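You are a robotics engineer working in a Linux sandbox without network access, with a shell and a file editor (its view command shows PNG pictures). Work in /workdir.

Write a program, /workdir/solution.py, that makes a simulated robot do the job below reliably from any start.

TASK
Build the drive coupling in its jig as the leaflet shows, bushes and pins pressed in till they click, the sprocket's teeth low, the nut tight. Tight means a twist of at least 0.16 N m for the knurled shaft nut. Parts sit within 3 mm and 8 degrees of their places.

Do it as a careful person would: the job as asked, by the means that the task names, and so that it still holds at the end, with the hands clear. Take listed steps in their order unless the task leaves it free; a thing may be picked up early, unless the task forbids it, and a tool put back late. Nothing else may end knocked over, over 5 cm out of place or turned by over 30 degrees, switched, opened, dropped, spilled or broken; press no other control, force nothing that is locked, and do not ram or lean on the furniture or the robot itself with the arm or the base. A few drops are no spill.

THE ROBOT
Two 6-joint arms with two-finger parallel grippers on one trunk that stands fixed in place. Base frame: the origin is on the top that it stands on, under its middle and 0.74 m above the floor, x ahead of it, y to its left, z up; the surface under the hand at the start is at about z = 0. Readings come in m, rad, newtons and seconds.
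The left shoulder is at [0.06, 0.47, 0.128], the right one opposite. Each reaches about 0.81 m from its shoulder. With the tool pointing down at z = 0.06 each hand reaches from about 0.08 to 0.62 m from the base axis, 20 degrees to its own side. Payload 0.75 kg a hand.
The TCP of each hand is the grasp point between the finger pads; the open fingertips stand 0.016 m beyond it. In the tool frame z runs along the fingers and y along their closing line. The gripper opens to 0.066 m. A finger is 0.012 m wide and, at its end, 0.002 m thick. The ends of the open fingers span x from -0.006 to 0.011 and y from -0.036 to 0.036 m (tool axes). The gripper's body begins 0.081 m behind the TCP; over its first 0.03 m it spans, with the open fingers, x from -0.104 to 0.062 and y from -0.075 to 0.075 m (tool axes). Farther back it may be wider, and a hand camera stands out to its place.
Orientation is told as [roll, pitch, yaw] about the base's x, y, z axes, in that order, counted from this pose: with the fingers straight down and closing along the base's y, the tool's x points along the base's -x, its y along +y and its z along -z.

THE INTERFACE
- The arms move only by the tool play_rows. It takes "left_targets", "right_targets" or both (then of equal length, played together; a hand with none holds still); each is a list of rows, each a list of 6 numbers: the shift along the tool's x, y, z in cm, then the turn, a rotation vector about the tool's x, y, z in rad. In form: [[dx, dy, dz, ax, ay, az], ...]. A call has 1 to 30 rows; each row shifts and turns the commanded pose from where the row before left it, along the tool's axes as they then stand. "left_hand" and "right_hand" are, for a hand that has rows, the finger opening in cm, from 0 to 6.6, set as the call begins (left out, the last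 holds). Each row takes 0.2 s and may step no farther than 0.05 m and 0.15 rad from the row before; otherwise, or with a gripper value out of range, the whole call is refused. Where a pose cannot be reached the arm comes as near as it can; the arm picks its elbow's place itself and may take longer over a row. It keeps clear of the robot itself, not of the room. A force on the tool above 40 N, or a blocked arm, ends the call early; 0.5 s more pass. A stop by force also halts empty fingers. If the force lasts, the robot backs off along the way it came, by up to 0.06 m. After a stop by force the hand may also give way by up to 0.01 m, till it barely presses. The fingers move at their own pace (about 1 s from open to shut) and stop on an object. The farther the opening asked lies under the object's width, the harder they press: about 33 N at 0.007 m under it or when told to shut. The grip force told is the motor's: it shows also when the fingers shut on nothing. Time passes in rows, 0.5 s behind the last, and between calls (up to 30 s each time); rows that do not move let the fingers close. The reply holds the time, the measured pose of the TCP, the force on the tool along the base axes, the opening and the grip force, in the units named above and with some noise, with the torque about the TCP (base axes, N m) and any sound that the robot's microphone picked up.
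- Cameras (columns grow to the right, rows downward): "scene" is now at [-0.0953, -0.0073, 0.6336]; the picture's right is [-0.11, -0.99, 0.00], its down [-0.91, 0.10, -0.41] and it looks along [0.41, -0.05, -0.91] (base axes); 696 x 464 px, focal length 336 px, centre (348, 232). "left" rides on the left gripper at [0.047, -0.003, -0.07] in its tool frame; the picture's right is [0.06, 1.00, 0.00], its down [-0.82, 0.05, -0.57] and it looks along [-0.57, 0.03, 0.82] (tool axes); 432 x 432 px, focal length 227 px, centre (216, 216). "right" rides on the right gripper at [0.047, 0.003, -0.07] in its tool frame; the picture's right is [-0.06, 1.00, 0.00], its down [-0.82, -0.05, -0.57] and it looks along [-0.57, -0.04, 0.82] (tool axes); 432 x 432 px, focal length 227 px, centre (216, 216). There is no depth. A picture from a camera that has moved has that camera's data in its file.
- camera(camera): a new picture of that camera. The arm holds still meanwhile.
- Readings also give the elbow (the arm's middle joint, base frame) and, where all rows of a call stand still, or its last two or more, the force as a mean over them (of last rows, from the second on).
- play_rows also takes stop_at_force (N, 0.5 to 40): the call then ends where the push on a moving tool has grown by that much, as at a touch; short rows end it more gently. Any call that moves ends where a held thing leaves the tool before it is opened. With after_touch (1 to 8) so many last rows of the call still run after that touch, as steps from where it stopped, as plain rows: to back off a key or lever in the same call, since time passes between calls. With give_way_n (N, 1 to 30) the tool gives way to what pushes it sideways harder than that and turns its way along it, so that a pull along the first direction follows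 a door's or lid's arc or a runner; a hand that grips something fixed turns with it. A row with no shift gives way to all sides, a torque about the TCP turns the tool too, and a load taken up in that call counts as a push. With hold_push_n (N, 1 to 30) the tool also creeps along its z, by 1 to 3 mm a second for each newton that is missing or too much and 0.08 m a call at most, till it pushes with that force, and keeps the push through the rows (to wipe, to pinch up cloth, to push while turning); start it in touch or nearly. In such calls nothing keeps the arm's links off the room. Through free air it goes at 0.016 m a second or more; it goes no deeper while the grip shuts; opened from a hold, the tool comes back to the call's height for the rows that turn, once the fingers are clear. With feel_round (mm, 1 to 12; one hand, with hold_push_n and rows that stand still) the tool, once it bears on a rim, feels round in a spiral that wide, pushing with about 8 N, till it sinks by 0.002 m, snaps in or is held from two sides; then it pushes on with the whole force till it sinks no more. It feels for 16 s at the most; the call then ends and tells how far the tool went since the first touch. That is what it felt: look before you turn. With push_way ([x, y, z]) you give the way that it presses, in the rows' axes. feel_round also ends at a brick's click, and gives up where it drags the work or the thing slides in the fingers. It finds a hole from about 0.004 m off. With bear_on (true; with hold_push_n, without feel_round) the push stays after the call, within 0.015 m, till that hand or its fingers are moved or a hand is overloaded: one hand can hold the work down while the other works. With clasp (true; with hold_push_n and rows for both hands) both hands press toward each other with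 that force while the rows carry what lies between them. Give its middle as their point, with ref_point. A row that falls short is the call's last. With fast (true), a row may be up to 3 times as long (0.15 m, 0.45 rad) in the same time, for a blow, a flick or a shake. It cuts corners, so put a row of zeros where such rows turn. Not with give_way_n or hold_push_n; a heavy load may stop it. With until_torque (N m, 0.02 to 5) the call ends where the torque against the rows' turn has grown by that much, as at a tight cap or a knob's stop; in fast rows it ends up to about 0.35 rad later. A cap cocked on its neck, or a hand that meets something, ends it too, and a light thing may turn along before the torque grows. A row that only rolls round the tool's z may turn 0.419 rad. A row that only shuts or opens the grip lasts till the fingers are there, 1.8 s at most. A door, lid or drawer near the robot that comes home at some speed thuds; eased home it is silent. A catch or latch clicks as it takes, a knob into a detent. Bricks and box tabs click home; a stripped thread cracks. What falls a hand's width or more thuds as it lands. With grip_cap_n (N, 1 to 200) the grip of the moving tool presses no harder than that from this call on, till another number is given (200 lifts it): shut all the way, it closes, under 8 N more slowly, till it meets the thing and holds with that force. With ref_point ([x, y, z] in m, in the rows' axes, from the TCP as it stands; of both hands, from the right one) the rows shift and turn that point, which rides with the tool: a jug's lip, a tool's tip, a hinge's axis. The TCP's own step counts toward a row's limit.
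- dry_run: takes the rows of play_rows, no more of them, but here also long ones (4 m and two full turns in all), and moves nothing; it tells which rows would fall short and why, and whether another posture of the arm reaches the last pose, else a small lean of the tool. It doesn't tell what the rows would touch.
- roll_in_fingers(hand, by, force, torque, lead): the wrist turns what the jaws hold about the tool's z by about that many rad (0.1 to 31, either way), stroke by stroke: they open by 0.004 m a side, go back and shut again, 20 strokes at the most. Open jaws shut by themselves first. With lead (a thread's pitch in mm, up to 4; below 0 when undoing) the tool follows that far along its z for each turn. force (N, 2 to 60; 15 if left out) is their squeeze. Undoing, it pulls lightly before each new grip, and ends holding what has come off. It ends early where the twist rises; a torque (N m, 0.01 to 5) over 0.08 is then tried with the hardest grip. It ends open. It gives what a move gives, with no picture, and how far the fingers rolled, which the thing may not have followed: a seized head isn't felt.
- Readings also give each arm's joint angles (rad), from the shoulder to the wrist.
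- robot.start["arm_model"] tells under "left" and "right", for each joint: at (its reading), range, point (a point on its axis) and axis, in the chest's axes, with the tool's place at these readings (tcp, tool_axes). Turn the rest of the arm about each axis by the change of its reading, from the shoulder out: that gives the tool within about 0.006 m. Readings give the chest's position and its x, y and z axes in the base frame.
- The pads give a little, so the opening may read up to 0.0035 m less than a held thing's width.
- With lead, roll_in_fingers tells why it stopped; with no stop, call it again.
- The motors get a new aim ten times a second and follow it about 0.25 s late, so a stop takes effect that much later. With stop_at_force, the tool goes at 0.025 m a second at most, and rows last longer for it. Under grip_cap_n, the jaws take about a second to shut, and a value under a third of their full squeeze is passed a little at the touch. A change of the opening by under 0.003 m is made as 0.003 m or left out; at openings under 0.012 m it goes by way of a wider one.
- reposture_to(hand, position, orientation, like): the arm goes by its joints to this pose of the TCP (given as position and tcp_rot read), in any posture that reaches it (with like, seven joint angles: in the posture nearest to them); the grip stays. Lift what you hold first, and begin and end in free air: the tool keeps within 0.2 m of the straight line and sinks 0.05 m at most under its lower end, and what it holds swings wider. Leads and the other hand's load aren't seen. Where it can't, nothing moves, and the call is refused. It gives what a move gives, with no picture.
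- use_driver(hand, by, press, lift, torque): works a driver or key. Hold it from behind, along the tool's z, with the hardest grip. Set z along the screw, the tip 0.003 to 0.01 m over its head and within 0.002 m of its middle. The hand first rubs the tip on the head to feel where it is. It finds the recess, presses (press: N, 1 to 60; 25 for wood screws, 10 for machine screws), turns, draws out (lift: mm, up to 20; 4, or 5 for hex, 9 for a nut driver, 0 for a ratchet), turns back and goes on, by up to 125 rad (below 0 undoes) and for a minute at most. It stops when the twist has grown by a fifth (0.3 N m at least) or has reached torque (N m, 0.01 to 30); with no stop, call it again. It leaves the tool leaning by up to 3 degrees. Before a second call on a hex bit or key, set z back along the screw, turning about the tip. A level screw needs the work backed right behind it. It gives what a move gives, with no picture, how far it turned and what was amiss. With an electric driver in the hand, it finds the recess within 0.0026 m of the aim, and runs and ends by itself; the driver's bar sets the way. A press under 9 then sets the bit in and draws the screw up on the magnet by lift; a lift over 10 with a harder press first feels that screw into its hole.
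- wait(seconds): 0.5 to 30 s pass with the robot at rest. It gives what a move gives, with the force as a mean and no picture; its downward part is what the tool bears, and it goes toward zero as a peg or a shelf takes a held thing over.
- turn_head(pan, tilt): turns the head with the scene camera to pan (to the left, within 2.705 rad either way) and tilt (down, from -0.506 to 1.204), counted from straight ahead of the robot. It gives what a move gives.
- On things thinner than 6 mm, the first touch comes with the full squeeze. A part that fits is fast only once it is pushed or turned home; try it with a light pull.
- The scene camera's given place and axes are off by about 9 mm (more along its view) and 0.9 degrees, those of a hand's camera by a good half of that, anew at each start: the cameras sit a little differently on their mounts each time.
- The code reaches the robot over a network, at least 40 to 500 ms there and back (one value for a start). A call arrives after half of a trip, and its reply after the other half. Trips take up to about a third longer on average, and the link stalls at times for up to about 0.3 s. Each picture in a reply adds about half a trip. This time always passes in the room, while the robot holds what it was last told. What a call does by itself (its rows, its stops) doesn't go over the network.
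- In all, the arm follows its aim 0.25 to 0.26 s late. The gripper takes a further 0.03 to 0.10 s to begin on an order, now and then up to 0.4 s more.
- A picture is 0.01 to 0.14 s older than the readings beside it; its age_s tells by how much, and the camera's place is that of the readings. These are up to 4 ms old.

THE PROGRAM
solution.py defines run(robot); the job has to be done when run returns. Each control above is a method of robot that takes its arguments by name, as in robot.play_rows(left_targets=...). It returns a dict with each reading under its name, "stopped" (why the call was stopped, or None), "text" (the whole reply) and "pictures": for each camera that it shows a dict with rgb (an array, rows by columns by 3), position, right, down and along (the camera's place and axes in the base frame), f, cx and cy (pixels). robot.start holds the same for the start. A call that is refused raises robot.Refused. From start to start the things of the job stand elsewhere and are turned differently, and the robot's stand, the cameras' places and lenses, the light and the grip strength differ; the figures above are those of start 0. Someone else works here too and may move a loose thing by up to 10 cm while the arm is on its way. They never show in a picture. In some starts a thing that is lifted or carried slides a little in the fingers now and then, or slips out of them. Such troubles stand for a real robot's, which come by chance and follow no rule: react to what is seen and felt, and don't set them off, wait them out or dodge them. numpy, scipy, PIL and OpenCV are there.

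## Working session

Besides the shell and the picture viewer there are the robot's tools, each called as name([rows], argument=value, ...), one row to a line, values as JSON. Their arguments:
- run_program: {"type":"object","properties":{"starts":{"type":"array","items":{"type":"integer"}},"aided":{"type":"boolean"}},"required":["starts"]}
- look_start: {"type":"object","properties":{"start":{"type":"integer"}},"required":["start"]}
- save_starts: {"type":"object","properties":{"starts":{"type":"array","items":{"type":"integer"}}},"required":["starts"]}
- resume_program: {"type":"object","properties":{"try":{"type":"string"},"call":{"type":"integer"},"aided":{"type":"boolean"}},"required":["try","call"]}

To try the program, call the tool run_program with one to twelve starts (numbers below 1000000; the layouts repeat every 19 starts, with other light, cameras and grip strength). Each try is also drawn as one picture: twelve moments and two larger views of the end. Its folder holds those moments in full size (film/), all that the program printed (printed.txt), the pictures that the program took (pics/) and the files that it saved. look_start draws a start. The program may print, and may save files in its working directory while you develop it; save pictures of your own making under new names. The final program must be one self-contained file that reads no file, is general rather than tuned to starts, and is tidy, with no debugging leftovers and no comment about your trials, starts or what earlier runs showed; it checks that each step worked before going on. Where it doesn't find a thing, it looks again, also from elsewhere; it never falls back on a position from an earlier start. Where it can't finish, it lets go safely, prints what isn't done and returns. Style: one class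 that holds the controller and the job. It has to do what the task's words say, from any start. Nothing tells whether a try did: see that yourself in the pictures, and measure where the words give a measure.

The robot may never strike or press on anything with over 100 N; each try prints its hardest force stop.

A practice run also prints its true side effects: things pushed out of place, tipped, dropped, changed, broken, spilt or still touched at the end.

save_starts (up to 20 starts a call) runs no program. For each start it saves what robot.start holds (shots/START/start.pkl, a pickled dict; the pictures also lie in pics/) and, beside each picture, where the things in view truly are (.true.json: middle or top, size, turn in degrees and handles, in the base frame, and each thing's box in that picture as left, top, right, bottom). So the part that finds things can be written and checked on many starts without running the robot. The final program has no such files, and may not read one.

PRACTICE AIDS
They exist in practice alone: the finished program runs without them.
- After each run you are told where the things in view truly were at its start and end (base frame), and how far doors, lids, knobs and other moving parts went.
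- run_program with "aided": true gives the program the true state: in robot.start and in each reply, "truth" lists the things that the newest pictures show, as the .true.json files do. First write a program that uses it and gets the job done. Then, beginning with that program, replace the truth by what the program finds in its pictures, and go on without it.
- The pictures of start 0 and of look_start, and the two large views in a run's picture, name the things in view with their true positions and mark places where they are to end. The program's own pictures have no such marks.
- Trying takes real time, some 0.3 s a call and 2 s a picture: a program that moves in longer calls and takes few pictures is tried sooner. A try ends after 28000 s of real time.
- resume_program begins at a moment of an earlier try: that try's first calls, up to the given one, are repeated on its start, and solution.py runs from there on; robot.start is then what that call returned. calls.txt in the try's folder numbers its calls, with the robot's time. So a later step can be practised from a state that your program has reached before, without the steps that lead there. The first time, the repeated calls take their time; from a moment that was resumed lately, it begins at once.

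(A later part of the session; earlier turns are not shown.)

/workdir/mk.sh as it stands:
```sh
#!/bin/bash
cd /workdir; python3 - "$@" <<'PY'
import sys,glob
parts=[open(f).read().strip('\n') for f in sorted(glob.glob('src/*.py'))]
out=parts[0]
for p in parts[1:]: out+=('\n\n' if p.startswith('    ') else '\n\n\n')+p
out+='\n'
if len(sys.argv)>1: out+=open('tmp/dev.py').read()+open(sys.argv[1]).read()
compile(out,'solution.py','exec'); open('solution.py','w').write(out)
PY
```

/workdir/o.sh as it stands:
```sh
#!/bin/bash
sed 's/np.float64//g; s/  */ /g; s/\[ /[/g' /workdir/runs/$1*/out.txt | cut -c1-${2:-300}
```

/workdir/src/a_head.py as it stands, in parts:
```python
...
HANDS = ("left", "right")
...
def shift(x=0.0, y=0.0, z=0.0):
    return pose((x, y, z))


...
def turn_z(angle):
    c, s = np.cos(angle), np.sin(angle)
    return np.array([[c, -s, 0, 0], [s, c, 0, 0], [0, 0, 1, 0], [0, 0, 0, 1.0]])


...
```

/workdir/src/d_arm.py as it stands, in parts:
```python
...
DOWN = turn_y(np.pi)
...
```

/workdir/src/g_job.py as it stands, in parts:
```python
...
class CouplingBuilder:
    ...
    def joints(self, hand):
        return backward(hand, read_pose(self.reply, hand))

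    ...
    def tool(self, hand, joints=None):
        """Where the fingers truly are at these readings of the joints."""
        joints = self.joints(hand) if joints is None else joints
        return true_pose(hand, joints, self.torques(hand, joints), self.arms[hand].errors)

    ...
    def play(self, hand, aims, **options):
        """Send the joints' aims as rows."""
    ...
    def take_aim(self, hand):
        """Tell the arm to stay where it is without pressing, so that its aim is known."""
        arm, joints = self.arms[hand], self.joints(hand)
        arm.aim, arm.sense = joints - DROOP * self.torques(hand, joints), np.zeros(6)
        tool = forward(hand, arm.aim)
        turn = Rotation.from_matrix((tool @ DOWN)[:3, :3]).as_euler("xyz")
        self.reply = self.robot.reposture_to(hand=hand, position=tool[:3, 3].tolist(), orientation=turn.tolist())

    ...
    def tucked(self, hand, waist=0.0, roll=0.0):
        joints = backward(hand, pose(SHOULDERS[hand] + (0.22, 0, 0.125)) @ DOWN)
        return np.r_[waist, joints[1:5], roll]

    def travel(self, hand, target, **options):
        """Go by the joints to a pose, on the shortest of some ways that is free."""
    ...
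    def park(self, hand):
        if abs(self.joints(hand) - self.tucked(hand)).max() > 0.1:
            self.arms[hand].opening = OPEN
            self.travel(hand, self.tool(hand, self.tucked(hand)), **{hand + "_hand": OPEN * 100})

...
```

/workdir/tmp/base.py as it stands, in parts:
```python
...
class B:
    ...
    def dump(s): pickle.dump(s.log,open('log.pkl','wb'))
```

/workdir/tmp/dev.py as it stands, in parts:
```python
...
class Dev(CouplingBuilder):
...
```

```bash
cd /workdir; cat src/g_job.py
```

```text
# ---------------------------------------------------------------- the job

# Where the fingertips end above a part's foot and the width that they hold there (in mm), the
# part's mass, and the tool's leans from the part's axis at the jig (in degrees, with their costs).
Grip = namedtuple("Grip", "tips width mass leans")
UPRIGHT = {0: 0, 15: 5, -15: 5}
GRIPS = {
    "ring": Grip(1, 44, 0.06, UPRIGHT),
    "bush": Grip(16.5, 24, 0.01, UPRIGHT),
    "upper hub": Grip(30, 16, 0.4, UPRIGHT),
    "pin": Grip(34.5, 17, 0.04, {54: 0, 62: 1, 48: 1}),
    "bearing": Grip(1, 35, 0.05, UPRIGHT),
    "collar": Grip(1.5, 25, 0.03, UPRIGHT),
    "sprocket": Grip(6.5, 30, 0.08, UPRIGHT),
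    "nut": Grip(4, 28, 0.06, {0: 0}),
}
BENCH_LEANS = {"upright": {0: 0, 15: 1, -15: 1, 28: 2, -28: 2}, "lying": {84: 0, 69: 1, 99: 1, 54: 2, 114: 2}}

# The leaflet's steps: the part, its places on the lower hub, the heights over the hub's face of
# its foot when it is home and when it begins to go on (all in mm), and the push that seats it.
Step = namedtuple("Step", "kind places seat mouth push")
MIDDLE = [(0, 0)]
STEPS = (
    Step("ring", MIDDLE, 0, 15, 6),
    Step("bush", HOLES, -16.5, 0, 25),
    Step("upper hub", MIDDLE, 9, 15, 8),
    Step("pin", HOLES, -13, 21, 25),
    Step("bearing", MIDDLE, 35, 87, 8),
    Step("collar", MIDDLE, 46, 87, 6),
    Step("sprocket", MIDDLE, 60, 87, 6),
    Step("nut", MIDDLE, 76, 87, 5),
)

# The joints trail their aims by a droop for each N m of weight and by the play of their friction.
DROOP = np.array([0, 3, 3, 10, 10, 0]) * 1e-3
PLAY = np.array([4, 9, 8, 1.5, 2, 5]) * 1e-3

# An arm's errors: six joint offsets, the fingers' place on the wrist, and the sag of three joints.
USUAL_ERRORS = np.r_[np.zeros(6), 1.1 * MM, 0.5 * MM, 0, 0.2 * DEG, 0, 0, 0, 0, -0.4 * DEG]
ERROR_SPREAD = np.r_[np.array([1, 1, 1, 3, 3, 3]) * DEG, [0.7 * MM] * 3, np.array([0.5, 0.5, 0.5, 0.05, 0.1, 0.5]) * DEG]

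OPEN = 0.066
HOVER = 0.045
DETOUR = 4
SOFT_GRIP = 0.0195
Plan = namedtuple("Plan", "cost hand grasp tool")


def true_pose(hand, joints, torques, errors):
    sag = np.r_[0, errors[12:], errors[14], 0] * torques
    return forward(hand, joints + errors[:6] + sag) @ from_twist(errors[6:12])


def grasp_pose(kind, tilt):
    """The tool's pose on a part: the pads pinch its axis a little behind their tips."""
    depth = 6 * MM
    rise = 0 if kind == "pin" else 4 * MM * abs(np.sin(tilt * DEG))
    return shift(z=GRIPS[kind].tips * MM + depth + rise) @ turn_y(tilt * DEG) @ DOWN @ pose(depth * UP - PAD_TIP)


def spins(place, count=24):
    return [place @ turn_z(angle) for angle in np.arange(count) * 2 * np.pi / count]


class Setback(Exception):
    """A step did not work and has to be tried again."""


class CouplingBuilder:
    def __init__(self, robot):
        self.robot = robot
        self.reply = robot.start
        self.arms = {hand: SimpleNamespace(
            aim=self.joints(hand), sense=np.zeros(6), stuck=np.zeros(6), errors=USUAL_ERRORS, opening=OPEN, held=None,
            mount=inverse(read_pose(robot.start, hand)) @ told_pose(robot.start["pictures"][hand])) for hand in HANDS}
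        self.hub = None
        self.fitted = []
        self.parts = []
        self.sightings = []
        self.scene_error = np.eye(4)
        self.clutter = np.ones(GRID_SHAPE, np.float32)

    # ------------------------------------------------------------ where the arms are

    def joints(self, hand):
        return backward(hand, read_pose(self.reply, hand))

    def torques(self, hand, joints):
        held = self.arms[hand].held
        return weight_torques(hand, joints, GRIPS[held.kind].mass if held else 0.0)

    def tool(self, hand, joints=None):
        """Where the fingers truly are at these readings of the joints."""
        joints = self.joints(hand) if joints is None else joints
        return true_pose(hand, joints, self.torques(hand, joints), self.arms[hand].errors)

    def joints_for(self, hand, tool):
        errors = self.arms[hand].errors
        joints = backward(hand, tool @ inverse(from_twist(errors[6:12]))) - errors[:6]
        return joints - np.r_[0, errors[12:], errors[14], 0] * self.torques(hand, joints)

    def width(self, hand):
        return self.reply[hand + "_gripper_width"]

    # ------------------------------------------------------------ moving

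    def play(self, hand, aims, **options):
        """Send the joints' aims as rows."""
        arm, rows = self.arms[hand], []
        for aim in aims:
            count = 1
            while True:
                tools = [forward(hand, joints) for joints in np.linspace(arm.aim, aim, count + 1)]
                steps = np.array([to_twist(inverse(a) @ b) for a, b in zip(tools, tools[1:])])
                if (np.linalg.norm(steps.reshape(-1, 2, 3), axis=2) < (0.048, 0.148)).all():
                    break
                count += 1
            rows += (steps * [100, 100, 100, 1, 1, 1]).tolist()
            arm.aim = aim
        for first in range(0, len(rows), 30):
            self.reply = self.robot.play_rows(**{hand + "_targets": rows[first:first + 30]}, **options)
            if self.reply["stopped"]:
                return False
        return True

    def follow(self, hand, path, **options):
        """Lead the joints along a path, ahead of it by their droop and play."""
        arm, begin = self.arms[hand], self.joints(hand)
        slack = np.clip(begin - arm.aim - DROOP * self.torques(hand, begin), -2.2 * PLAY, 2.2 * PLAY)
        aims, last = [], begin
        for joints in path:
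            moving = abs(joints - last) > 2e-4
            sense = np.where(moving, np.sign(joints - last), arm.sense)
            slack = np.where(sense != arm.sense, -sense * PLAY, slack - sense * moving * arm.stuck * 0.25 * PLAY)
            arm.sense, arm.stuck, last = sense, np.zeros(6), np.where(moving, joints, last)
            aims.append(joints - DROOP * self.torques(hand, joints) - slack)
        free = self.play(hand, aims, **options)
        arm.stuck = (abs(self.joints(hand) - begin) < 0.25 * abs(last - begin)).astype(float)
        return free

    def slide(self, hand, target, pace=0.012, **options):
        """Move the tool along a straight line, easing out at its end."""
        begin = self.tool(hand)
        twist = to_twist(inverse(begin) @ target)
        count = int(2 + max(np.linalg.norm(twist[:3]) / pace, np.linalg.norm(twist[3:]) / 0.08))
        shares = np.sin(np.linspace(0, np.pi / 2, count + 1)[1:])
        return self.follow(hand, [self.joints_for(hand, begin @ from_twist(twist * s)) for s in shares], **options)

    def settle(self, hand, target, point=PAD_TIP, tolerance=0.6 * MM):
        """Bring a point of the tool over its place; the wrist makes up for the big joints' last sticking."""
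        goal = carry(target, point)
        for _ in range(6):
            now, wanted = self.joints(hand), self.joints_for(hand, target)
            miss = goal - carry(self.tool(hand), point)
            rough = abs(miss[2]) > 1.3 * MM or np.hypot(*miss[:2]) > 2.5 * MM or abs(wanted - now).max() > 0.02
            if not rough and np.hypot(*miss[:2]) < tolerance:
                return
            joints = np.where(abs(wanted - now) > 2.5e-3, wanted, now) if rough else now.copy()
            here = carry(self.tool(hand, joints), point)
            slopes = np.array([carry(self.tool(hand, joints + 1e-3 * unit), point) - here
                               for unit in np.eye(6)[3:5]]).T[:2] / 1e-3
            joints[3:5] += slopes.T @ np.linalg.solve(slopes @ slopes.T + 1e-3 * np.eye(2), (goal - here)[:2])
            if not self.follow(hand, [(now + joints) / 2, joints]):
                raise Setback("the hand met something")

    def grip(self, hand, opening, **options):
        self.arms[hand].opening = opening
        self.play(hand, [self.arms[hand].aim], **{hand + "_hand": opening * 100}, **options)

    def take_aim(self, hand):
        """Tell the arm to stay where it is without pressing, so that its aim is known."""
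        arm, joints = self.arms[hand], self.joints(hand)
        arm.aim, arm.sense = joints - DROOP * self.torques(hand, joints), np.zeros(6)
        tool = forward(hand, arm.aim)
        turn = Rotation.from_matrix((tool @ DOWN)[:3, :3]).as_euler("xyz")
        self.reply = self.robot.reposture_to(hand=hand, position=tool[:3, 3].tolist(), orientation=turn.tolist())

    # ------------------------------------------------------------ finding a way

    def assembly(self):
        """The shape of what is built so far, on the lower hub's face."""
        shapes = [SHAPES["lower hub"]] + [raised(SHAPES[step.kind], step.seat, at) for step, at in self.fitted]
        return Shape(sum((s.solids for s in shapes), ()), sum((s.circles for s in shapes), ()))

    def obstacles(self, but=None):
        things = [(SHAPES[part.kind], part.pose) for part in self.parts if part is not but]
        if self.hub is not None:
            things += [(JIG, self.hub), (self.assembly(), self.hub)]
        return np.vstack([ROBOT_COLUMNS] + [columns(*thing) for thing in things])

    def gaps(self, tool, points, obstacles):
        placed = carry(tool, points[:, :3])
        gaps = np.minimum(column_gaps(placed, obstacles), clutter_gaps(placed, self.clutter))
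        return np.minimum(gaps, placed[:, 2] + 2 * MM) - points[:, 3]

    def awkwardness(self, hand, tool, opening, obstacles, rise=HOVER, sink=0.0):
        """How awkward it is to come down to a pose from above; infinite where the arm cannot."""
        lifts = [shift(z=z) @ tool for z in (sink, rise / 3, rise)]
        joints = self.joints_for(hand, tool)
        spare = leeway(joints)
        spare = min(spare, leeway(self.joints_for(hand, lifts[-1]))) if spare > 0 else spare
        if spare <= 0:
            return np.inf
        gaps = np.concatenate([self.gaps(lift, gripper_points(opening), obstacles) for lift in lifts])
        if gaps.min() < 0:
            return np.inf
        crowding = np.sum(np.maximum(1 - gaps / (14 * MM), 0) ** 3) / 4
        return crowding + 3 * max(1 - spare / 0.3, 0) ** 2 + 0.1 * abs(joints[5]) + 0.1 * abs(joints[3])

    def best_tool(self, hand, tools, *limits):
        return min(((self.awkwardness(hand, tool, *limits), tool) for tool in tools), key=lambda pair: pair[0])

    def tucked(self, hand, waist=0.0, roll=0.0):
        joints = backward(hand, pose(SHOULDERS[hand] + (0.22, 0, 0.125)) @ DOWN)
        return np.r_[waist, joints[1:5], roll]

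    def travel(self, hand, target, **options):
        """Go by the joints to a pose, on the shortest of some ways that is free."""
        arm, obstacles = self.arms[hand], self.obstacles()
        points = gripper_points(max(arm.opening, self.width(hand)))
        if arm.held:
            points = np.vstack([points, shape_points(SHAPES[arm.held.kind], arm.held.pose)])
        ends = [self.joints(hand), self.joints_for(hand, target)]

        def gap(joints):
            return self.gaps(self.tool(hand, joints), points, obstacles).min()

        def detours(joints):
            tucked = self.tucked(hand, joints[0], joints[5])
            lifted = [self.joints_for(hand, shift(z=z) @ self.tool(hand, joints)) for z in (0.03, 0.07, 0.12, 0.18)]
            return [joints] + [q for q in lifted if leeway(q) > 0] + [joints + s * (tucked - joints) for s in (0.3, 0.6, 1)]

        def spaced(corners, pace):
            tips = np.array([forward(hand, q)[:3, 3] for q in corners])
            lengths = np.maximum(np.linalg.norm(np.diff(tips, axis=0), axis=1) / 0.04,
                                 abs(np.diff(corners, axis=0)).max(1) / 0.13) + 1e-6
            marks = np.r_[0, np.cumsum(lengths)]
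            return np.array([np.interp(pace(marks[-1]), marks, column) for column in np.transpose(corners)]).T

        def eased(length):
            speeds = np.r_[0.3, 0.65, np.ones(max(int(np.ceil(length - 2)), 0)), 0.6, 0.3, 0.12, 0.04]
            return np.cumsum(speeds) * length / speeds.sum()

        def shortfall(corners):
            way = spaced(corners, lambda length: np.arange(0.3, length, 0.4))
            tips = np.array([forward(hand, q)[:3, 3] for q in [*ends, *way]])
            needed = np.min([gap(q) + 0.4 * np.linalg.norm(tips[2:] - tip, axis=1) for q, tip in zip(ends, tips)], 0)
            return max((min(need - 2 * MM, 0.025) - gap(q) for q, need in zip(way, needed)), default=0)

        ways = [[ends[0], a, b, ends[1]] for a in detours(ends[0]) for b in detours(ends[1])]
        ways.sort(key=lambda corners: len(spaced(corners, lambda length: np.arange(0, length, 0.1))))
        way = next((way for way in ways if shortfall(way) <= 0), None) or min(ways, key=shortfall)
        if not self.follow(hand, spaced(way, eased), **options):
            raise Setback("the hand met something on its way")

    def park(self, hand):
        if abs(self.joints(hand) - self.tucked(hand)).max() > 0.1:
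            self.arms[hand].opening = OPEN
            self.travel(hand, self.tool(hand, self.tucked(hand)), **{hand + "_hand": OPEN * 100})

    # ------------------------------------------------------------ looking

    def look(self, hand):
        picture, tool = self.robot.camera(camera=hand)["pictures"][hand], self.tool(hand)
        view = make_view(picture, tool @ self.arms[hand].mount)
        view.hidden = finger_silhouette(view, tool, self.width(hand))
        return view

    def survey(self):
        """Park the hands and map the bench with the scene camera."""
        for hand in HANDS:
            self.park(hand)
        picture = self.robot.camera(camera="scene")["pictures"]["scene"]
        view = make_view(picture, self.scene_error @ told_pose(picture))
        if self.hub is None:
            fit = find_hub(view, classify_pixels(view))
            if fit is None or fit.quality < 0.6:
                raise Setback("the lower hub is not in sight")
            self.hub = pose((*fit.pose[:2, 3], HUB_FACE)) @ turn_z(wrap(heading(fit.pose[:3, 0]), np.pi / 2))
        view.hidden = silhouette(view, JIG, self.hub, 1) | silhouette(view, self.assembly(), self.hub, 2)
        pixels = classify_pixels(view)
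        self.parts = [part for part in find_parts(view, pixels)
                      if column_gaps(part.pose[None, :3, 3], ROBOT_COLUMNS[:1])[0] > 0.005]
        known = view.hidden.copy()
        for part in self.parts:
            known |= silhouette(view, SHAPES[part.kind], part.pose, 3)
        self.clutter = clutter_field(view, pixels, known)

    def find_mount(self, hand):
        """Place a hand's camera by where it sees the fingers."""
        view, tool, shape = self.look(hand), self.tool(hand), finger_shape(self.width(hand))
        view.hidden[:] = False
        fit = fit_outline(view, shape, slide_outline(view, shape, tool, 25)[1], (5, 5, 5, 0.6, 0.6, 0.6), tool,
                          spans=(10, 8, 6, 4, 3, 2, 2))
        if fit.quality > 0.4:
            self.arms[hand].mount = inverse(fit.pose) @ view.pose
        return fit

    def calibrate(self, hand):
        """Learn an arm's errors from varied views of the lower hub."""
        obstacles, shape, taken = self.obstacles(), SHAPES["lower hub"], []
        for _ in range(9):
            distance = 0.095 if taken else 0.15
            tools = [place @ turn_y(tilt * DEG) @ DOWN @ shift(0.2 * distance, 0, -distance)
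                     for place in spins(self.hub, 12) for tilt in (-15, 0, 25, 50)]
            options = [(self.joints_for(hand, tool), tool) for tool in tools
                       if self.awkwardness(hand, tool, OPEN + 0.03, obstacles, 0.01) < 2]
            if not options or len(taken) == 5:
                break
            joints, tool = max(options, key=lambda option: min(
                (np.linalg.norm((option[0] - q) * (2, 2, 2, 1, 1, 0.6)) for q in taken), default=-option[1][2, 2]))
            self.travel(hand, tool)
            view = self.look(hand)
            tries = [slide_outline(view, shape, self.hub @ turn_z(yaw * DEG), 45) for yaw in (-6, 0, 6)]
            fit = fit_outline(view, shape, max(tries, key=lambda t: t[0])[1], (30, 30, 30, 6, 6, 8),
                              spans=(10, 8, 6, 5, 4, 3, 2, 2, 1.5))
            taken.append(joints)
            if fit.quality > 0.6:
                self.add_sighting(hand, fit)

    def add_sighting(self, hand, fit):
        """Solve anew for both arms' errors and the hub's place."""
        joints = self.joints(hand)
        noise = fit.covariance + np.diag([0.3 * MM] * 3 + [0.12 * DEG] * 3) ** 2
        self.sightings.append((hand, joints, self.torques(hand, joints), inverse(self.tool(hand)) @ fit.pose,
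                               np.linalg.inv(np.linalg.cholesky(noise))))

        def unpack(values):
            errors = {name: USUAL_ERRORS + ERROR_SPREAD * part for name, part in zip(HANDS, values[:30].reshape(2, -1))}
            return errors, self.hub @ shift(*values[30:32] * 0.03) @ turn_z(values[32] * 0.1)

        def misses(values):
            errors, hub = unpack(values)
            return np.concatenate([values] + [
                weight @ to_twist(inverse(hub) @ true_pose(name, q, torques, errors[name]) @ seen)
                for name, q, torques, seen, weight in self.sightings])

        errors, hub = unpack(least_squares(misses, np.zeros(33), method="lm", max_nfev=300).x)
        self.scene_error = pose(hub[:3, 3] - self.hub[:3, 3]) @ self.scene_error
        self.hub = hub
        for name in HANDS:
            self.arms[name].errors = errors[name]

    def prepare(self):
        for hand in HANDS:
            self.take_aim(hand)
            self.travel(hand, self.tool(hand, self.tucked(hand, self.joints(hand)[0])))
            self.park(hand)
        self.reply = self.robot.turn_head(pan=0.0, tilt=1.1)
        self.survey()
        for hand in HANDS:
            self.find_mount(hand)
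            self.calibrate(hand)
            self.park(hand)
```

```bash
cd /workdir; cat src/h_pick.py src/i_fit.py tmp/dev.py tmp/x4.py tmp/ld.py tmp/ed.py tmp/sv.py
```

```text
    # ------------------------------------------------------------ taking and setting down

    def bench_plan(self, hand, part, place, tilt):
        """The best way to hold a part, with this lean of the tool, where it rests at a place."""
        grasp, opening = grasp_pose(part.kind, tilt), min((GRIPS[part.kind].width + 14) * MM, OPEN)
        tools = [spun @ grasp for spun in spins(place, 2 if part.stance == "lying" else 24)]
        cost, tool = self.best_tool(hand, tools, opening, self.obstacles(but=part))
        return Plan(cost, hand, grasp, tool)

    def seat(self, step, at):
        return self.hub @ shift(at[0] * MM, at[1] * MM, step.seat * MM)

    def seat_plan(self, hand, step, grasp):
        """The best way to bring a part that is held so to one of its free places, and that place."""
        opening, obstacles = (GRIPS[step.kind].width + 7) * MM, self.obstacles()
        plans = []
        for at in self.free_places(step):
            tools = [seat @ grasp for seat in spins(self.seat(step, at), 4 if step.kind == "upper hub" else 24)]
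            cost, tool = self.best_tool(hand, tools, opening, obstacles, (step.mouth - step.seat + 12) * MM, 2 * MM)
            plans.append((Plan(cost, hand, grasp, tool), at))
        return min(plans, key=lambda pair: pair[0].cost)

    def free_places(self, step):
        return [at for at in step.places if (step, at) not in self.fitted]

    def free_spots(self, part):
        """Places on the bench with room around them, where both arms may reach."""
        spots = np.array([(x, y, 0.02) for x in np.arange(0.08, 0.46, 0.04) for y in np.arange(-0.3, 0.31, 0.04)])
        room = np.minimum(column_gaps(spots, self.obstacles(but=part)), clutter_gaps(spots, self.clutter))
        room -= max(radius(SHAPES[part.kind]), 0.025)
        return [shift(*spots[i, :2]) for i in np.argsort(0.3 * abs(spots[:, 1]) - np.minimum(room, 0.06)) if room[i] > 0.02]

    def choose(self, step):
        """A part for this step, how to take it, and how to set it down first if it cannot go straight on."""
        onward = {(hand, tilt): cost + self.seat_plan(hand, step, grasp_pose(step.kind, tilt))[0].cost
                  for hand in HANDS for tilt, cost in GRIPS[step.kind].leans.items()}
        onward = {key: cost for key, cost in onward.items() if np.isfinite(cost)}
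        parts = sorted((part for part in self.parts if part.kind == step.kind), key=lambda part: -part.overlap)

        def straight_on(part, place):
            plans = [(self.bench_plan(hand, part, place, tilt), cost) for (hand, tilt), cost in onward.items()]
            return min(((plan.cost + cost, plan) for plan, cost in plans), key=lambda pair: pair[0],
                       default=(np.inf, None))

        options = [(*straight_on(part, part.pose), None, part) for part in parts[:len(self.free_places(step))]]
        for part in parts:
            if min(option[0] for option in options) < DETOUR + 2:
                break
            takes = [(self.bench_plan(hand, part, part.pose, tilt), tilt, cost)
                     for hand in HANDS for tilt, cost in BENCH_LEANS[part.stance].items()]
            takes = sorted((take for take in takes if np.isfinite(take[0].cost)), key=lambda t: t[0].cost + t[2])[:3]
            for spot in self.free_spots(part)[:25] if takes else ():
                for place in spins(spot, 12 if part.stance == "lying" else 1):
                    place = place @ STANCES[part.kind][part.stance]
                    then = straight_on(part, place)[0]
                    for take, tilt, cost in takes if np.isfinite(then) else ():
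                        put = self.bench_plan(take.hand, part, place, tilt)
                        options.append((DETOUR + take.cost + cost + put.cost + then, take, put, part))
        cost, take, put, part = min(options, key=lambda option: option[0], default=(np.inf, None, None, None))
        if not np.isfinite(cost):
            raise Setback(f"no {step.kind} is in sight and in reach")
        return part, take, put

    def measure(self, hand, part):
        """Find a part again in the hand's picture, or raise if it is not there."""
        view, shape = self.look(hand), SHAPES[part.kind]
        view.hidden |= silhouette(view, self.assembly(), self.hub, 1)
        seen = [other for other in find_parts(view, classify_pixels(view))
                if (other.kind, other.stance) == (part.kind, part.stance) and flat_gap(other.pose, part.pose) < 0.03]
        if part.kind == "pin":
            if not seen:
                raise Setback("the pin is not where it was")
            part.pose = min(seen, key=lambda other: flat_gap(other.pose, part.pose)).pose
            return
        yaws = np.arange(-42, 46, 6) * DEG if part.kind == "upper hub" else (0,)
        fits = []
        for start, reach in [(part.pose, 30)] + [(other.pose, 6) for other in seen]:
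            _, slid = max((slide_outline(view, shape, start @ turn_z(yaw), reach) for yaw in yaws), key=lambda t: t[0])
            level = pose((*slid[:2, 3], start[2, 3]), swing(slid[:3, 2], start[:3, 2])[:3, :3] @ slid[:3, :3])
            fits.append(fit_outline(view, shape, slid, (10, 10, 1.5, 0.4, 0.4, 10), level, pose(level[:3, 3])))
        fit = max(fits, key=lambda fit: fit.quality)
        if fit.quality < 0.55:
            raise Setback(f"the {part.kind} is not where it was")
        part.pose = pose(fit.pose[:3, 3], swing(fit.pose[:3, 2], part.pose[:3, 2])[:3, :3] @ fit.pose[:3, :3])
        return fit

    def pick(self, part, plan):
        hand, arm, grip = plan.hand, self.arms[plan.hand], GRIPS[part.kind]
        for other in HANDS:
            if other != hand:
                self.park(other)
        arm.opening = OPEN
        self.travel(hand, shift(z=HOVER + 0.01) @ plan.tool, **{hand + "_hand": OPEN * 100})
        tool = plan.tool
        for rise in (max(height(SHAPES[part.kind]) * part.pose[2, 2] - grip.tips * MM, 0.015) + 0.007, 0.0):
            before = part.pose
            self.measure(hand, part)
            turn = wrap(heading(part.pose[:3, 2]) - heading(before[:3, 2])) if part.stance == "lying" else 0.0
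            if abs(turn) > 0.5:
                raise Setback(f"the {part.kind} lies the other way")
            tool = pose(part.pose[:3, 3]) @ turn_z(turn) @ pose(-before[:3, 3]) @ tool
            arm.opening = min((grip.width + 14) * MM, OPEN) if rise == 0 else arm.opening
            if rise == 0:
                self.settle(hand, shift(z=carry(self.tool(hand), PAD_TIP)[2] - carry(tool, PAD_TIP)[2]) @ tool,
                            tolerance=1.5 * MM)
            self.slide(hand, shift(z=rise) @ tool, **{hand + "_hand": arm.opening * 100})
        self.settle(hand, tool, tolerance=1.2 * MM)
        self.grip(hand, SOFT_GRIP if part.kind == "bush" else 0.0)
        gripped = inverse(self.tool(hand)) @ part.pose
        if not grip.width - 5.5 < self.width(hand) / MM < grip.width + 2:
            raise Setback(f"the fingers missed the {part.kind}")
        gripped[1, 3] = 0
        self.parts = [other for other in self.parts if other is not part]
        arm.held = SimpleNamespace(kind=part.kind, pose=gripped)
        self.slide(hand, shift(z=HOVER) @ tool)
        self.check_held(hand, self.look(hand))

    def check_held(self, hand, view):
        """Measure how the part sits in the fingers."""
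        held, tool = self.arms[hand].held, self.tool(hand)
        shape, expected = SHAPES[held.kind], tool @ held.pose
        fits = [fit_outline(view, shape, start, (2, 0.5, 2, 0.7, 2, 3), expected, tool @ pose(PAD_TIP - 6 * MM * UP))
                for start in (expected, slide_outline(view, shape, expected, 9)[1])]
        fit = max(fits, key=lambda fit: fit.quality)
        if fit.quality > 0.5:
            held.pose = inverse(tool) @ fit.pose
        return fit

    def sight_hub(self, hand, view):
        """Where the hand's camera has the assembly, in that arm's own reckoning."""
        held, shape = self.arms[hand].held, self.assembly()
        hidden = view.hidden.copy()
        if held:
            view.hidden |= silhouette(view, SHAPES[held.kind], self.tool(hand) @ held.pose, 3)
        fits = [fit_outline(view, shape, start, (3, 3, 0.8, 0.3, 0.3, 2), self.hub)
                for start in (self.hub, slide_outline(view, shape, self.hub, 12)[1])]
        view.hidden = hidden
        return max(fits, key=lambda fit: fit.quality)
    def let_go(self, hand):
        arm = self.arms[hand]
        kind, arm.held = arm.held.kind, None
        self.take_aim(hand)
        self.grip(hand, (GRIPS[kind].width + 7) * MM)

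    def set_down(self, plan):
        hand = plan.hand
        foot = plan.tool @ self.arms[hand].held.pose
        tool = shift(z=(plan.tool @ inverse(plan.grasp))[2, 3] - foot[2, 3]) @ plan.tool
        self.travel(hand, shift(z=0.025) @ tool)
        self.slide(hand, shift(z=-1.5 * MM) @ tool, pace=0.006)
        self.let_go(hand)
        self.slide(hand, shift(z=HOVER) @ tool)

    # ------------------------------------------------------------ fitting

    def push(self, hand, force, rows=6, **options):
        way = self.tool(hand)[:3, :3].T @ -UP
        self.reply = self.robot.play_rows(**{hand + "_targets": [[0.0] * 6] * rows}, hold_push_n=force,
                                          push_way=way.tolist(), **options)
        return "click" in self.reply["text"]

    def insert(self, hand, step):
        """Bring the held part over its place and down into it."""
        held, depth = self.arms[hand].held, (step.mouth - step.seat) * MM
        plan, at = self.seat_plan(hand, step, inverse(held.pose))
        if not np.isfinite(plan.cost):
            raise Setback(f"the {step.kind} cannot be brought to its place as it is held")
        on_hub = inverse(self.hub) @ plan.tool @ held.pose
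        self.travel(hand, shift(z=depth + 0.011) @ plan.tool)
        view = self.look(hand)
        self.check_held(hand, view)
        fit = self.sight_hub(hand, view)
        seat = (fit.pose if fit.quality > 0.5 and step.kind != "upper hub" else self.hub) @ on_hub
        self.seat_now = seat
        tool = seat @ inverse(held.pose)

        def rise():
            return (inverse(seat) @ self.tool(hand) @ held.pose)[2, 3]

        self.slide(hand, shift(z=depth + 0.004) @ tool)
        self.settle(hand, shift(z=depth + 0.003) @ tool, held.pose[:3, 3])
        self.slide(hand, shift(z=depth - 0.008) @ tool, pace=0.003)
        if rise() > depth - 0.003:
            self.push(hand, 8, feel_round=3)
        elif step.kind != "nut":
            self.slide(hand, tool, pace=0.005)
        if step.kind == "nut":
            self.tighten(hand)
        else:
            clicked = self.push(hand, min(step.push, 12 if step.kind == "bush" else 25), 10)
        self.look(hand)
        self.let_go(hand)
        self.slide(hand, shift(z=0.035) @ self.tool(hand))
        self.fitted.append((step, at))
        self.sight_hub(hand, self.look(hand))
        if len(step.places) > 1 and not clicked:
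            self.press(hand, step, seat)
            self.sight_hub(hand, self.look(hand))

    def press(self, hand, step, seat):
        """Press a bush or a pin home with the fingertips."""
        opening, top = 0.014 if step.kind == "bush" else 0.004, height(SHAPES[step.kind])
        upright = pose(seat[:3, 3]) @ shift(z=top) @ DOWN @ pose(-PAD_TIP)
        tools = [pose(seat[:3, 3]) @ turn_z(yaw) @ pose(-seat[:3, 3]) @ upright for yaw in np.arange(24) * 15 * DEG]
        cost, tool = self.best_tool(hand, tools, opening, self.obstacles(), 0.03, 3 * MM)
        self.travel(hand, shift(z=0.035) @ tool)
        self.grip(hand, opening)
        self.settle(hand, shift(z=0.03) @ tool)
        self.slide(hand, shift(z=0.012) @ tool)
        self.settle(hand, shift(z=0.012) @ tool)
        clicked = self.push(hand, step.push, 16)
        print("   pressed", clicked, ((carry(self.tool(hand), PAD_TIP) - carry(tool, PAD_TIP)) * 1e3), self.reply[hand + "_wrist_force"])
        self.take_aim(hand)
        self.slide(hand, shift(z=0.035) @ tool)
        self.grip(hand, 0.04)

    def tighten(self, hand):
        for _ in range(4):
            self.reply = self.robot.roll_in_fingers(hand=hand, by=25, force=25, torque=0.25, lead=1.5)
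            self.look(hand)
            if "twist" in self.reply["text"]:
                break

    def attempt(self, step):
        self.survey()
        part, take, put = self.choose(step)
        self.pick(part, take)
        if put:
            self.set_down(put)
        else:
            self.insert(take.hand, step)

    def recover(self):
        for hand, arm in self.arms.items():
            if abs(self.joints(hand) - self.tucked(hand)).max() > 0.1:
                self.take_aim(hand)
                arm.held = None
                self.grip(hand, min(self.width(hand) + 0.012, OPEN))
                self.slide(hand, shift(z=0.03) @ self.tool(hand))

    def build(self):
        self.prepare()
        for step in STEPS:
            setbacks = 0
            while self.free_places(step):
                try:
                    self.attempt(step)
                except Setback as setback:
                    print(setback)
                    setbacks += 1
                    if setbacks > 3:
                        raise
                    self.recover()
        for hand in HANDS:
            self.park(hand)


# ======================================================== development
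import sys, pickle, os, json, time, traceback
np.set_printoptions(precision=2, suppress=True, linewidth=220)
def kd(nm): return {'lower coupling hub':'lower hub','upper coupling hub':'upper hub'}.get(nm,nm.split()[-1])
def tw(M): return to_twist(M)*([1e3]*3+[1/DEG]*3)
class Spy:
    def __init__(s, robot):
        s.r = robot; s.n = 0; s.start = robot.start; s.Refused = robot.Refused; s.truth = {}; s.npic = 0
    def __getattr__(s, name):
        def call(**k):
            r = getattr(s.r, name)(**k); s.n += 1
            if 'text' in r:
                extra = [l for l in r['text'].split('\n') if (l.split(':')[0] not in r or not l.startswith(('left_','right_','time'))) and not l.startswith(('chest','head pan','truth')) and l.strip()]
                if name != 'camera' and (extra or r.get('stopped')): print('   [%d %s]' % (s.n, name), r.get('stopped'), ' '.join(extra)[:420])
            if name == 'camera': s.truth = r.get('truth', [])
            return r
        return call
class Dev(CouplingBuilder):
    def __init__(s, robot):
        sys.stdout = open('out.txt', 'w', buffering=1); os.makedirs('v', exist_ok=True)
        super().__init__(Spy(robot)); s.tag = ''
    def look(s, hand):
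        v = super().look(hand); v.n = s.robot.n
        pickle.dump(dict(rgb=v.rgb.astype(np.uint8), pose=v.pose, f=v.f, c=v.centre, tool=s.tool(hand), width=s.width(hand), hand=hand, tag=s.tag,
                         hub=s.hub, truth=s.robot.truth, held=s.arms[hand].held and vars(s.arms[hand].held), fitted=[(tuple(a),b) for a,b in s.fitted]), open('v/%04d.pkl' % v.n, 'wb'))
        return v
    def add_sighting(s, hand, fit):
        print('sight', s.robot.n, hand, round(fit.quality, 2), tw(inverse(s.hub) @ fit.pose)); super().add_sighting(hand, fit)
    def find_mount(s, hand):
        m = s.arms[hand].mount; f = super().find_mount(hand); print('mount', round(f.quality, 2), tw(inverse(m) @ s.arms[hand].mount))
    def save(s, name):
        d = {k: v for k, v in vars(s).items() if k not in ('robot', 'reply')}
        d['fitted'] = [(STEPS.index(a), b) for a, b in s.fitted]
        pickle.dump((s.robot.n, d), open('st_%s.pkl' % name, 'wb')); print('== saved', name, 'call', s.robot.n, 't', s.reply['time'])
    def load(s, path):
        s.robot.n, d = pickle.load(open('/workdir/runs/' + path, 'rb')); vars(s).update(d); s.fitted = [(STEPS[a], b) for a, b in s.fitted]
    def show(s, hand, tag, target=None):
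        r = s.reply; T = s.tool(hand)
        print(tag, 'n', s.robot.n, 'tip', carry(T, PAD_TIP) * 1e3, '' if target is None else 'err %s' % np.r_[(carry(T, PAD_TIP) - carry(target, PAD_TIP)) * 1e3, tw(inverse(target) @ T)[3:]],
              'lag', (s.joints(hand) - s.arms[hand].aim - DROOP * s.torques(hand, s.joints(hand))).round(4) * 1e3, 'F', r[hand + '_wrist_force'], 'w', s.width(hand))
def resumed(robot):
    if len(robot.start.get('pictures', ())) < 3:
        robot.start = dict(robot.start, pictures=pickle.load(open('/workdir/shots/0/start.pkl', 'rb'))['pictures'])
    return robot
def _wrap(name):
    base = getattr(CouplingBuilder, name)
    def f(s, hand, x, *a, **k):
        before = x.pose if name == 'measure' else s.tool(hand) @ s.arms[hand].held.pose if name == 'check_held' else s.hub
        try: r = base(s, hand, x, *a, **k)
        except Setback as e: print('  ', name, s.robot.n, 'FAIL', e); raise
        after = x.pose if name == 'measure' else r.pose
        s.robot.fits.append((s.robot.n, name, x.kind if name == 'measure' else s.arms[hand].held.kind if name == 'check_held' else None, after)); pickle.dump(s.robot.fits, open('fits.pkl', 'wb'))
        F = pose(before[:3, 3], s.tool(hand)[:3, :3] if name == 'check_held' else None)
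        print('  ', name, s.robot.n, 'q', r and round(r.quality, 2), tw(inverse(F) @ after @ inverse(before) @ F).round(1)); return r
    setattr(Dev, name, f)
for _n in ('measure', 'check_held', 'sight_hub'): _wrap(_n)
Spy.fits = []
def _grip(s, hand, opening, **k):
    CouplingBuilder.grip(s, hand, opening, **k); print('   grip', s.robot.n, opening, '->', s.width(hand), s.reply[hand + '_grasp_force'], 'tip z %.1f' % (carry(s.tool(hand), PAD_TIP)[2] * 1e3))
Dev.grip = _grip

def _log(name):
    base = getattr(CouplingBuilder, name)
    def f(s, hand, *a, **k):
        r = base(s, hand, *a, **k); held = s.arms[hand].held
        if held and getattr(s, 'seat_now', None) is not None:
            print('  ', name, s.robot.n, 'foot', tw(inverse(s.seat_now) @ s.tool(hand) @ held.pose).round(1)[:5], 'F', s.reply[hand + '_wrist_force'], 'w', s.width(hand))
        return r
    setattr(Dev, name, f)
for _n in ('slide', 'settle', 'push'): _log(_n)
def _attempt(s, step):
    s.seat_now = None; s.tag = step.kind; CouplingBuilder.attempt(s, step); s.seat_now = None; s.save('%02d' % len(s.fitted))
def _choose(s, step):
    t = time.process_time(); part, take, put = r = CouplingBuilder.choose(s, step)
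    print('##', step.kind, take.hand, 'cost %.1f' % take.cost, 'lean %.0f' % (lean(take.tool, DOWN) / DEG), part.pose[:2, 3], 'ov %.2f' % part.overlap, put and ('put', put.tool[:2, 3]), 'cpu %.1f' % (time.process_time() - t)); return r
Dev.attempt = _attempt; Dev.choose = _choose
def run(robot):
    s = Dev(robot)
    try: s.build()
    except Exception: print(traceback.format_exc()[-700:])
import pickle,sys,json,glob,numpy as np
exec(compile(''.join(open(f).read()+'\n' for f in sorted(glob.glob('/workdir/src/*.py'))),'src','exec'))
sys.path.insert(0,'/workdir/tmp')
from grid import *
np.set_printoptions(precision=2,suppress=True,linewidth=200)
def kd(nm): return {'lower coupling hub':'lower hub','upper coupling hub':'upper hub'}.get(nm,nm.split()[-1])
def draw(v,items,ctr,half=40,k=5,g=0.7):
    c=np.round(ctr).astype(int);H,W=v.hidden.shape;x0=int(np.clip(c[0]-half,0,W-2*half));y0=int(np.clip(c[1]-half,0,H-2*half))
    im=up(gam(v.rgb[y0:y0+2*half,x0:x0+2*half,::-1].astype(np.uint8),g),k).copy()
    for (sh,P),col in zip(items,[(0,255,0),(0,0,255),(255,0,255),(0,255,255)]*4):
        for p in visible_edges(v,sh,P)[1]: cv2.circle(im,tuple(np.round((p-(x0,y0)+.5)*k-.5).astype(int).tolist()),1,col,-1)
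    return im
def lv(f):
    d=pickle.load(open(f,'rb'));v=make_view(dict(rgb=d['rgb'],f=d['f'],cx=d['c'][0]+.5,cy=d['c'][1]+.5),d['pose'])
    v.hidden=finger_silhouette(v,d['tool'],d['width']);v.d=SimpleNamespace(**d);return v
def state(run,name):
    s=CouplingBuilder.__new__(CouplingBuilder);n,d=pickle.load(open(f'/workdir/runs/{run}/st_{name}.pkl','rb'));vars(s).update(d);s.fitted=[(STEPS[a],b) for a,b in s.fitted];return s
def sub(f,a,b):
    f='/workdir/src/'+f;s=open(f).read();assert s.count(a)==1,(f,s.count(a),a);open(f,'w').write(s.replace(a,b))
def between(f,a,b,new):
    f='/workdir/src/'+f;s=open(f).read();i=s.index(a);j=s.index(b,i+1) if b else len(s);open(f,'w').write(s[:i]+new+s[j:])
# show saved views with their fits: run, call numbers
exec(open('/workdir/tmp/ld.py').read())
run=glob.glob('/workdir/runs/'+sys.argv[1]+'*')[0];FT=pickle.load(open(run+'/fits.pkl','rb')) if glob.glob(run+'/fits.pkl') else [];ims=[]
half=int(sys.argv[2])
for n in map(int,sys.argv[3:]):
    v=lv(run+'/v/%04d.pkl'%n);s=CouplingBuilder.__new__(CouplingBuilder);s.fitted=[(Step(*a),b) for a,b in v.d.fitted]
    it=[(SHAPES[k] if k else s.assembly(),P) for m,nm,k,P in FT if m==n]
    ims.append(draw(v,it,(216,200),half,200/half))
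grid(ims,min(4,len(ims)))
```

```bash
cd /workdir; sed -i "s/if (l.split(':')\[0\] not in r or not l.startswith(('left_','right_','time'))) and not l.startswith(('chest','head pan','truth')) and l.strip()\]/if (l.split(':')[0] not in r or not l.startswith(('left_','right_','time'))) and not l.startswith(('chest','head pan','truth')) and 'allow a turn' not in l and l.strip()]/" tmp/dev.py; grep -n "extra = " tmp/dev.py; ./o.sh 016 600 | sed 's/\(left\|right\) joints allow a turn about the tool.s z of: \[[^]]*\]//g' | grep -v "play_rows\] None *$" | awk '/saved 05/{p=1} p' | cut -c1-200 | head -120
```

```text
15:                extra = [l for l in r['text'].split('\n') if (l.split(':')[0] not in r or not l.startswith(('left_','right_','time'))) and not l.startswith(('chest','head pan','truth')) and 'allow a turn' not in l and l.strip()]
== saved 05 call 238 t 400.5
## upper hub left cost 0.0 lean 0 [0.39 0.21] ov 0.97 None cpu 0.2
 measure 243 q 0.87 [-3.4 -5.2 1.8 -0. 0. -1.2]
 measure 245 q 0.88 [-0.1 0. -0. 0. -0. -0.1]
 grip 251 0.0 -> 0.0153 32.5 tip z 31.1
 check_held 253 q 0.76 [-0.1 0.2 -0. -0.3 -1. -0.3]
 check_held 255 q 0.78 [0. 0. 0. 0. 0.1 0. ]
 sight_hub 255 q 0.0 [0. 0. 0. 0. 0. 0.]
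 slide 256 foot [2.3 -0.5 14.6 -0.5 -0.4] F [3.1, -3.3, 7.0] w 0.0154
 settle 262 foot [1.3 0.3 9. 0.3 -0.2] F [7.4, -15.8, 0.2] w 0.0153
 slide 263 foot [1.5 -0.2 8.8 -0.8 -0.7] F [7.2, -14.3, 7.1] w 0.0153
 [264 play_rows] None  the left tool went since the first touch: [-0.0036, 0.0022, -0.004]
 push 264 foot [-2.4 1.4 5. -2. -0.4] F [-0.3, -2.0, 11.6] w 0.0153
 push 265 foot [-2.5 1.1 5.1 -2.1 -0.4] F [-4.2, 4.5, 7.3] w 0.0153
 grip 268 0.023 -> 0.0233 0.2 tip z 102.8
 sight_hub 270 q 0.34 [-0.8 -0. 2.4 0.1 0.1 1.1]
== saved 06 call 270 t 460.9
## pin right cost 1.5 lean 22 [0.3 -0.29] ov 0.89 None cpu 0.6
 measure 274 q None [-14.3 4.2 -0. -0. -0. -0.2]
 measure 276 q None [-1. 0.2 -0. 0. 0. -0.3]
 grip 278 0.0 -> 0.0155 32.7 tip z 3.0
 check_held 280 q 0.32 [4.1 -1.3 1. 0.1 -0.2 2.6]
 check_held 282 q 0.49 [-1.8 0.3 -1.2 -0. 0.4 -0.3]
 sight_hub 282 q 0.25 [4.7 0.5 0. -0.2 0.1 0.7]
 slide 283 foot [-0.4 0.8 38.8 0.1 -0.2] F [-0.4, 1.0, 3.1] w 0.0155
 settle 284 foot [-0.3 -0.4 37.2 -0. -0.1] F [-1.3, -7.3, 0.7] w 0.0155
 slide 285 foot [-0.1 -0.3 26. -0.5 -0. ] F [-0.9, 1.3, 3.5] w 0.0155
 slide 286 foot [2.5 2.2 15.5 -0. -1.7] F [-6.0, -10.4, 15.0] w 0.0153
 push 287 foot [4.7 3.7 5.3 1. -3.6] F [-11.7, -21.3, 30.8] w 0.0141
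 grip 290 0.024 -> 0.024 0.1 tip z 89.8
 sight_hub 292 q 0.31 [-0.4 3.4 -0.3 -0. 0. 0.8]
 grip 295 0.004 -> 0.0041 0.1 tip z 130.2
 [301 play_rows] None  heard: pop
 pressed False [2.02 0.27 1.83] [-1.4, -5.5, 28.3]
 grip 304 0.04 -> 0.0401 0.0 tip z 130.1
 sight_hub 305 q 0.39 [-3.6 2.7 0.1 -0.1 -0.1 0.8]
== saved 07 call 305 t 520.4
## pin right cost 1.8 lean 22 [0.38 -0.08] ov 0.84 None cpu 0.5
 measure 310 q None [-11.4 1.5 -0. 0. 0. -2.1]
 measure 312 q None [-2.2 0.9 0. -0. -0. 0.1]
 grip 316 0.0 -> 0.0155 32.6 tip z 3.0
 check_held 318 q 0.59 [6.6 -0.8 -2.2 0. 0.5 1.2]
the pin cannot be brought to its place as it is held
 grip 320 0.0275 -> 0.0275 0.0 tip z 45.5
## pin right cost 1.6 lean 22 [0.38 -0.08] ov 0.84 None cpu 0.3
 measure 327 q None [-11. 0.3 -0. -0. 0. -0.7]
 measure 329 q None [-2.1 1.2 -0. 0. 0. -0.6]
 grip 335 0.0 -> 0.0154 32.9 tip z 2.9
 check_held 337 q 0.55 [6.3 -0.5 -2. 0. -0.2 0.8]
the pin cannot be brought to its place as it is held
 grip 339 0.0275 -> 0.0275 0.1 tip z 43.0
## pin right cost 1.4 lean 22 [0.38 -0.08] ov 0.86 None cpu 0.4
 measure 346 q None [-11.6 0.2 -0. 0. -0. -0.1]
 measure 348 q None [-1.9 0.2 -0. 0. 0. -0.3]
 grip 352 0.0 -> 0.0154 32.6 tip z 3.0
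 check_held 354 q 0.53 [3.4 -1.3 1.4 0. 0.4 1.3]
the pin cannot be brought to its place as it is held
 grip 356 0.027299999999999998 -> 0.0273 0.0 tip z 46.4
## pin right cost 1.3 lean 22 [0.38 -0.08] ov 0.89 None cpu 0.5
 measure 363 q None [-10.9 0.5 -0. -0. 0. -1.3]
 measure 365 q None [-1.8 -0. -0. 0. -0. 0.5]
 grip 368 0.0 -> 0.0155 32.9 tip z 2.7
 check_held 370 q 0.51 [6. -0.9 -0.9 0. 0.3 1.3]
the pin cannot be brought to its place as it is held
 line 1341, in run
 try: s.build()
 ~~~~~~~^^
 File "solution.py", line 1252, in build
 self.attempt(step)
 ~~~~~~~~~~~~^^^^^^
 File "solution.py", line 1334, in _attempt
 s.seat_now = None; s.tag = step.kind; CouplingBuilder.attempt(s, step); s.seat_now = None; s.save('%02d' % len(s.fitted))
 ~~~~~~~~~~~~~~~~~~~~~~~^^^^^^^^^
 File "solution.py", line 1236, in attempt
 self.insert(take.hand, step)
 ~~~~~~~~~~~^^^^^^^^^^^^^^^^^
 File "solution.py", line 1172, in insert
 raise Setback(f"the {step.kind} cannot be brought to its place as it is held")
<run_path>.Setback: the pin cannot be brought to its place as it is held
```

View /workdir/start0/pics/000_scene.png

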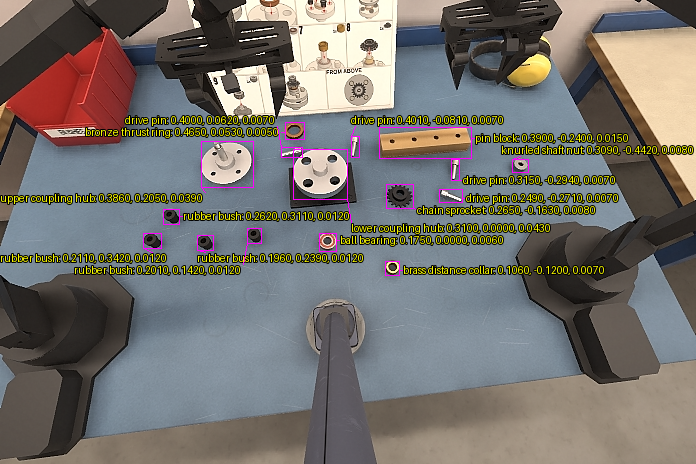

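```bash
cd /workdir; cat > tmp/x5.py <<'E'
def run(robot):
    s = Dev(robot); L = []
    try:
        hand='left'; arm=s.arms[hand]
        for h in HANDS:
            s.take_aim(h); s.travel(h, s.tool(h, s.tucked(h, s.joints(h)[0]))); s.park(h)
        T = shift(0.30,0.03,0.17) @ turn_z(-1.0) @ DOWN
        s.travel(hand, T)
        def rec(tag): L.append((tag, arm.aim.copy(), s.joints(hand), s.reply[hand+'_wrist_force'], np.array(s.reply[hand+'_joint angles']) if hand+'_joint angles' in s.reply else None))
        base = arm.aim.copy(); rec('0')
        # slow ramps
        for tag, stepsz, n in (('a',1e-3,45),('b',-1e-3,60),('c',3e-3,20),('d',-3e-3,20)):
            for i in range(n):
                s.play(hand, [arm.aim + stepsz*np.array([1,-1,1,1,1,1])]); rec(tag)
        # decaying dither about random centres
        rng=np.random.default_rng(0)
        for tag, amp, per in (('e',3.0,1),('f',2.0,2),('g',1.6,3)):
            for i in range(16):
                c = base + rng.uniform(-1,1,6)*6e-3
                P = np.array([4,9,8,3,3,5])*1e-3
                n = 24//per
                aims=[c + P*amp*(1-0.7*k/n)*(-1)**k for k in range(n) for _ in range(per)]+[c]
                s.play(hand, aims); rec(tag)
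    except Exception: print(traceback.format_exc()[-700:])
    pickle.dump(L, open('L.pkl','wb'))
E
./mk.sh tmp/x5.py
```

```text
(no output)
```

run_program(starts=[0])

```text
start 0: the program ran to its end; ended at 404 s after 200 calls; force stops 0; side effects: none; picture: runs/017_start0/film.png
truly, at the start (base frame, m): bronze thrust ring middle [0.465, 0.053, 0.005], turned -46.0 degrees; upper coupling hub middle [0.386, 0.205, 0.039], turned 179.0 degrees; ball bearing middle [0.175, 0.0, 0.006], turned 164.0 degrees; brass distance collar middle [0.106, -0.12, 0.007], turned -110.0 degrees; chain sprocket middle [0.265, -0.163, 0.008], turned 26.0 degrees; rubber bush middle [0.196, 0.239, 0.012], turned 93.0 degrees; drive pin middle [0.249, -0.271, 0.007], turned -180.0 degrees; rubber bush middle [0.211, 0.342, 0.012], turned 84.0 degrees; drive pin middle [0.401, -0.081, 0.007], turned 104.0 degrees; rubber bush middle [0.262, 0.311, 0.012], turned 134.0 degrees; drive pin middle [0.4, 0.062, 0.007], turned 35.0 degrees; rubber bush middle [0.201, 0.142, 0.012], turned 103.0 degrees; drive pin middle [0.315, -0.294, 0.007], turned -137.0 degrees; knurled shaft nut middle [0.309, -0.442, 0.008], turned -56.0 degrees; pin block middle [0.39, -0.24, 0.015], turned -90.0 degrees; lower coupling hub middle [0.31, 0.0, 0.043], turned -90.0 degrees
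truly, at the end (base frame, m): bronze thrust ring middle [0.465, 0.053, 0.005], turned -46.0 degrees; upper coupling hub middle [0.386, 0.205, 0.039], turned 179.0 degrees; ball bearing middle [0.175, 0.0, 0.006], turned 164.0 degrees; brass distance collar middle [0.106, -0.12, 0.007], turned -110.0 degrees; chain sprocket middle [0.265, -0.163, 0.008], turned 26.0 degrees; rubber bush middle [0.196, 0.239, 0.012], turned 93.0 degrees; drive pin middle [0.249, -0.271, 0.007], turned -180.0 degrees; rubber bush middle [0.211, 0.342, 0.012], turned 84.0 degrees; drive pin middle [0.401, -0.081, 0.007], turned 104.0 degrees; rubber bush middle [0.262, 0.311, 0.012], turned 134.0 degrees; drive pin middle [0.4, 0.062, 0.007], turned 35.0 degrees; rubber bush middle [0.201, 0.142, 0.012], turned 103.0 degrees; drive pin middle [0.315, -0.294, 0.007], turned -137.0 degrees; knurled shaft nut middle [0.309, -0.442, 0.008], turned -56.0 degrees; lower coupling hub middle [0.31, 0.0, 0.043], turned -90.0 degrees; pin block middle [0.39, -0.24, 0.015], turned -90.0 degrees
```

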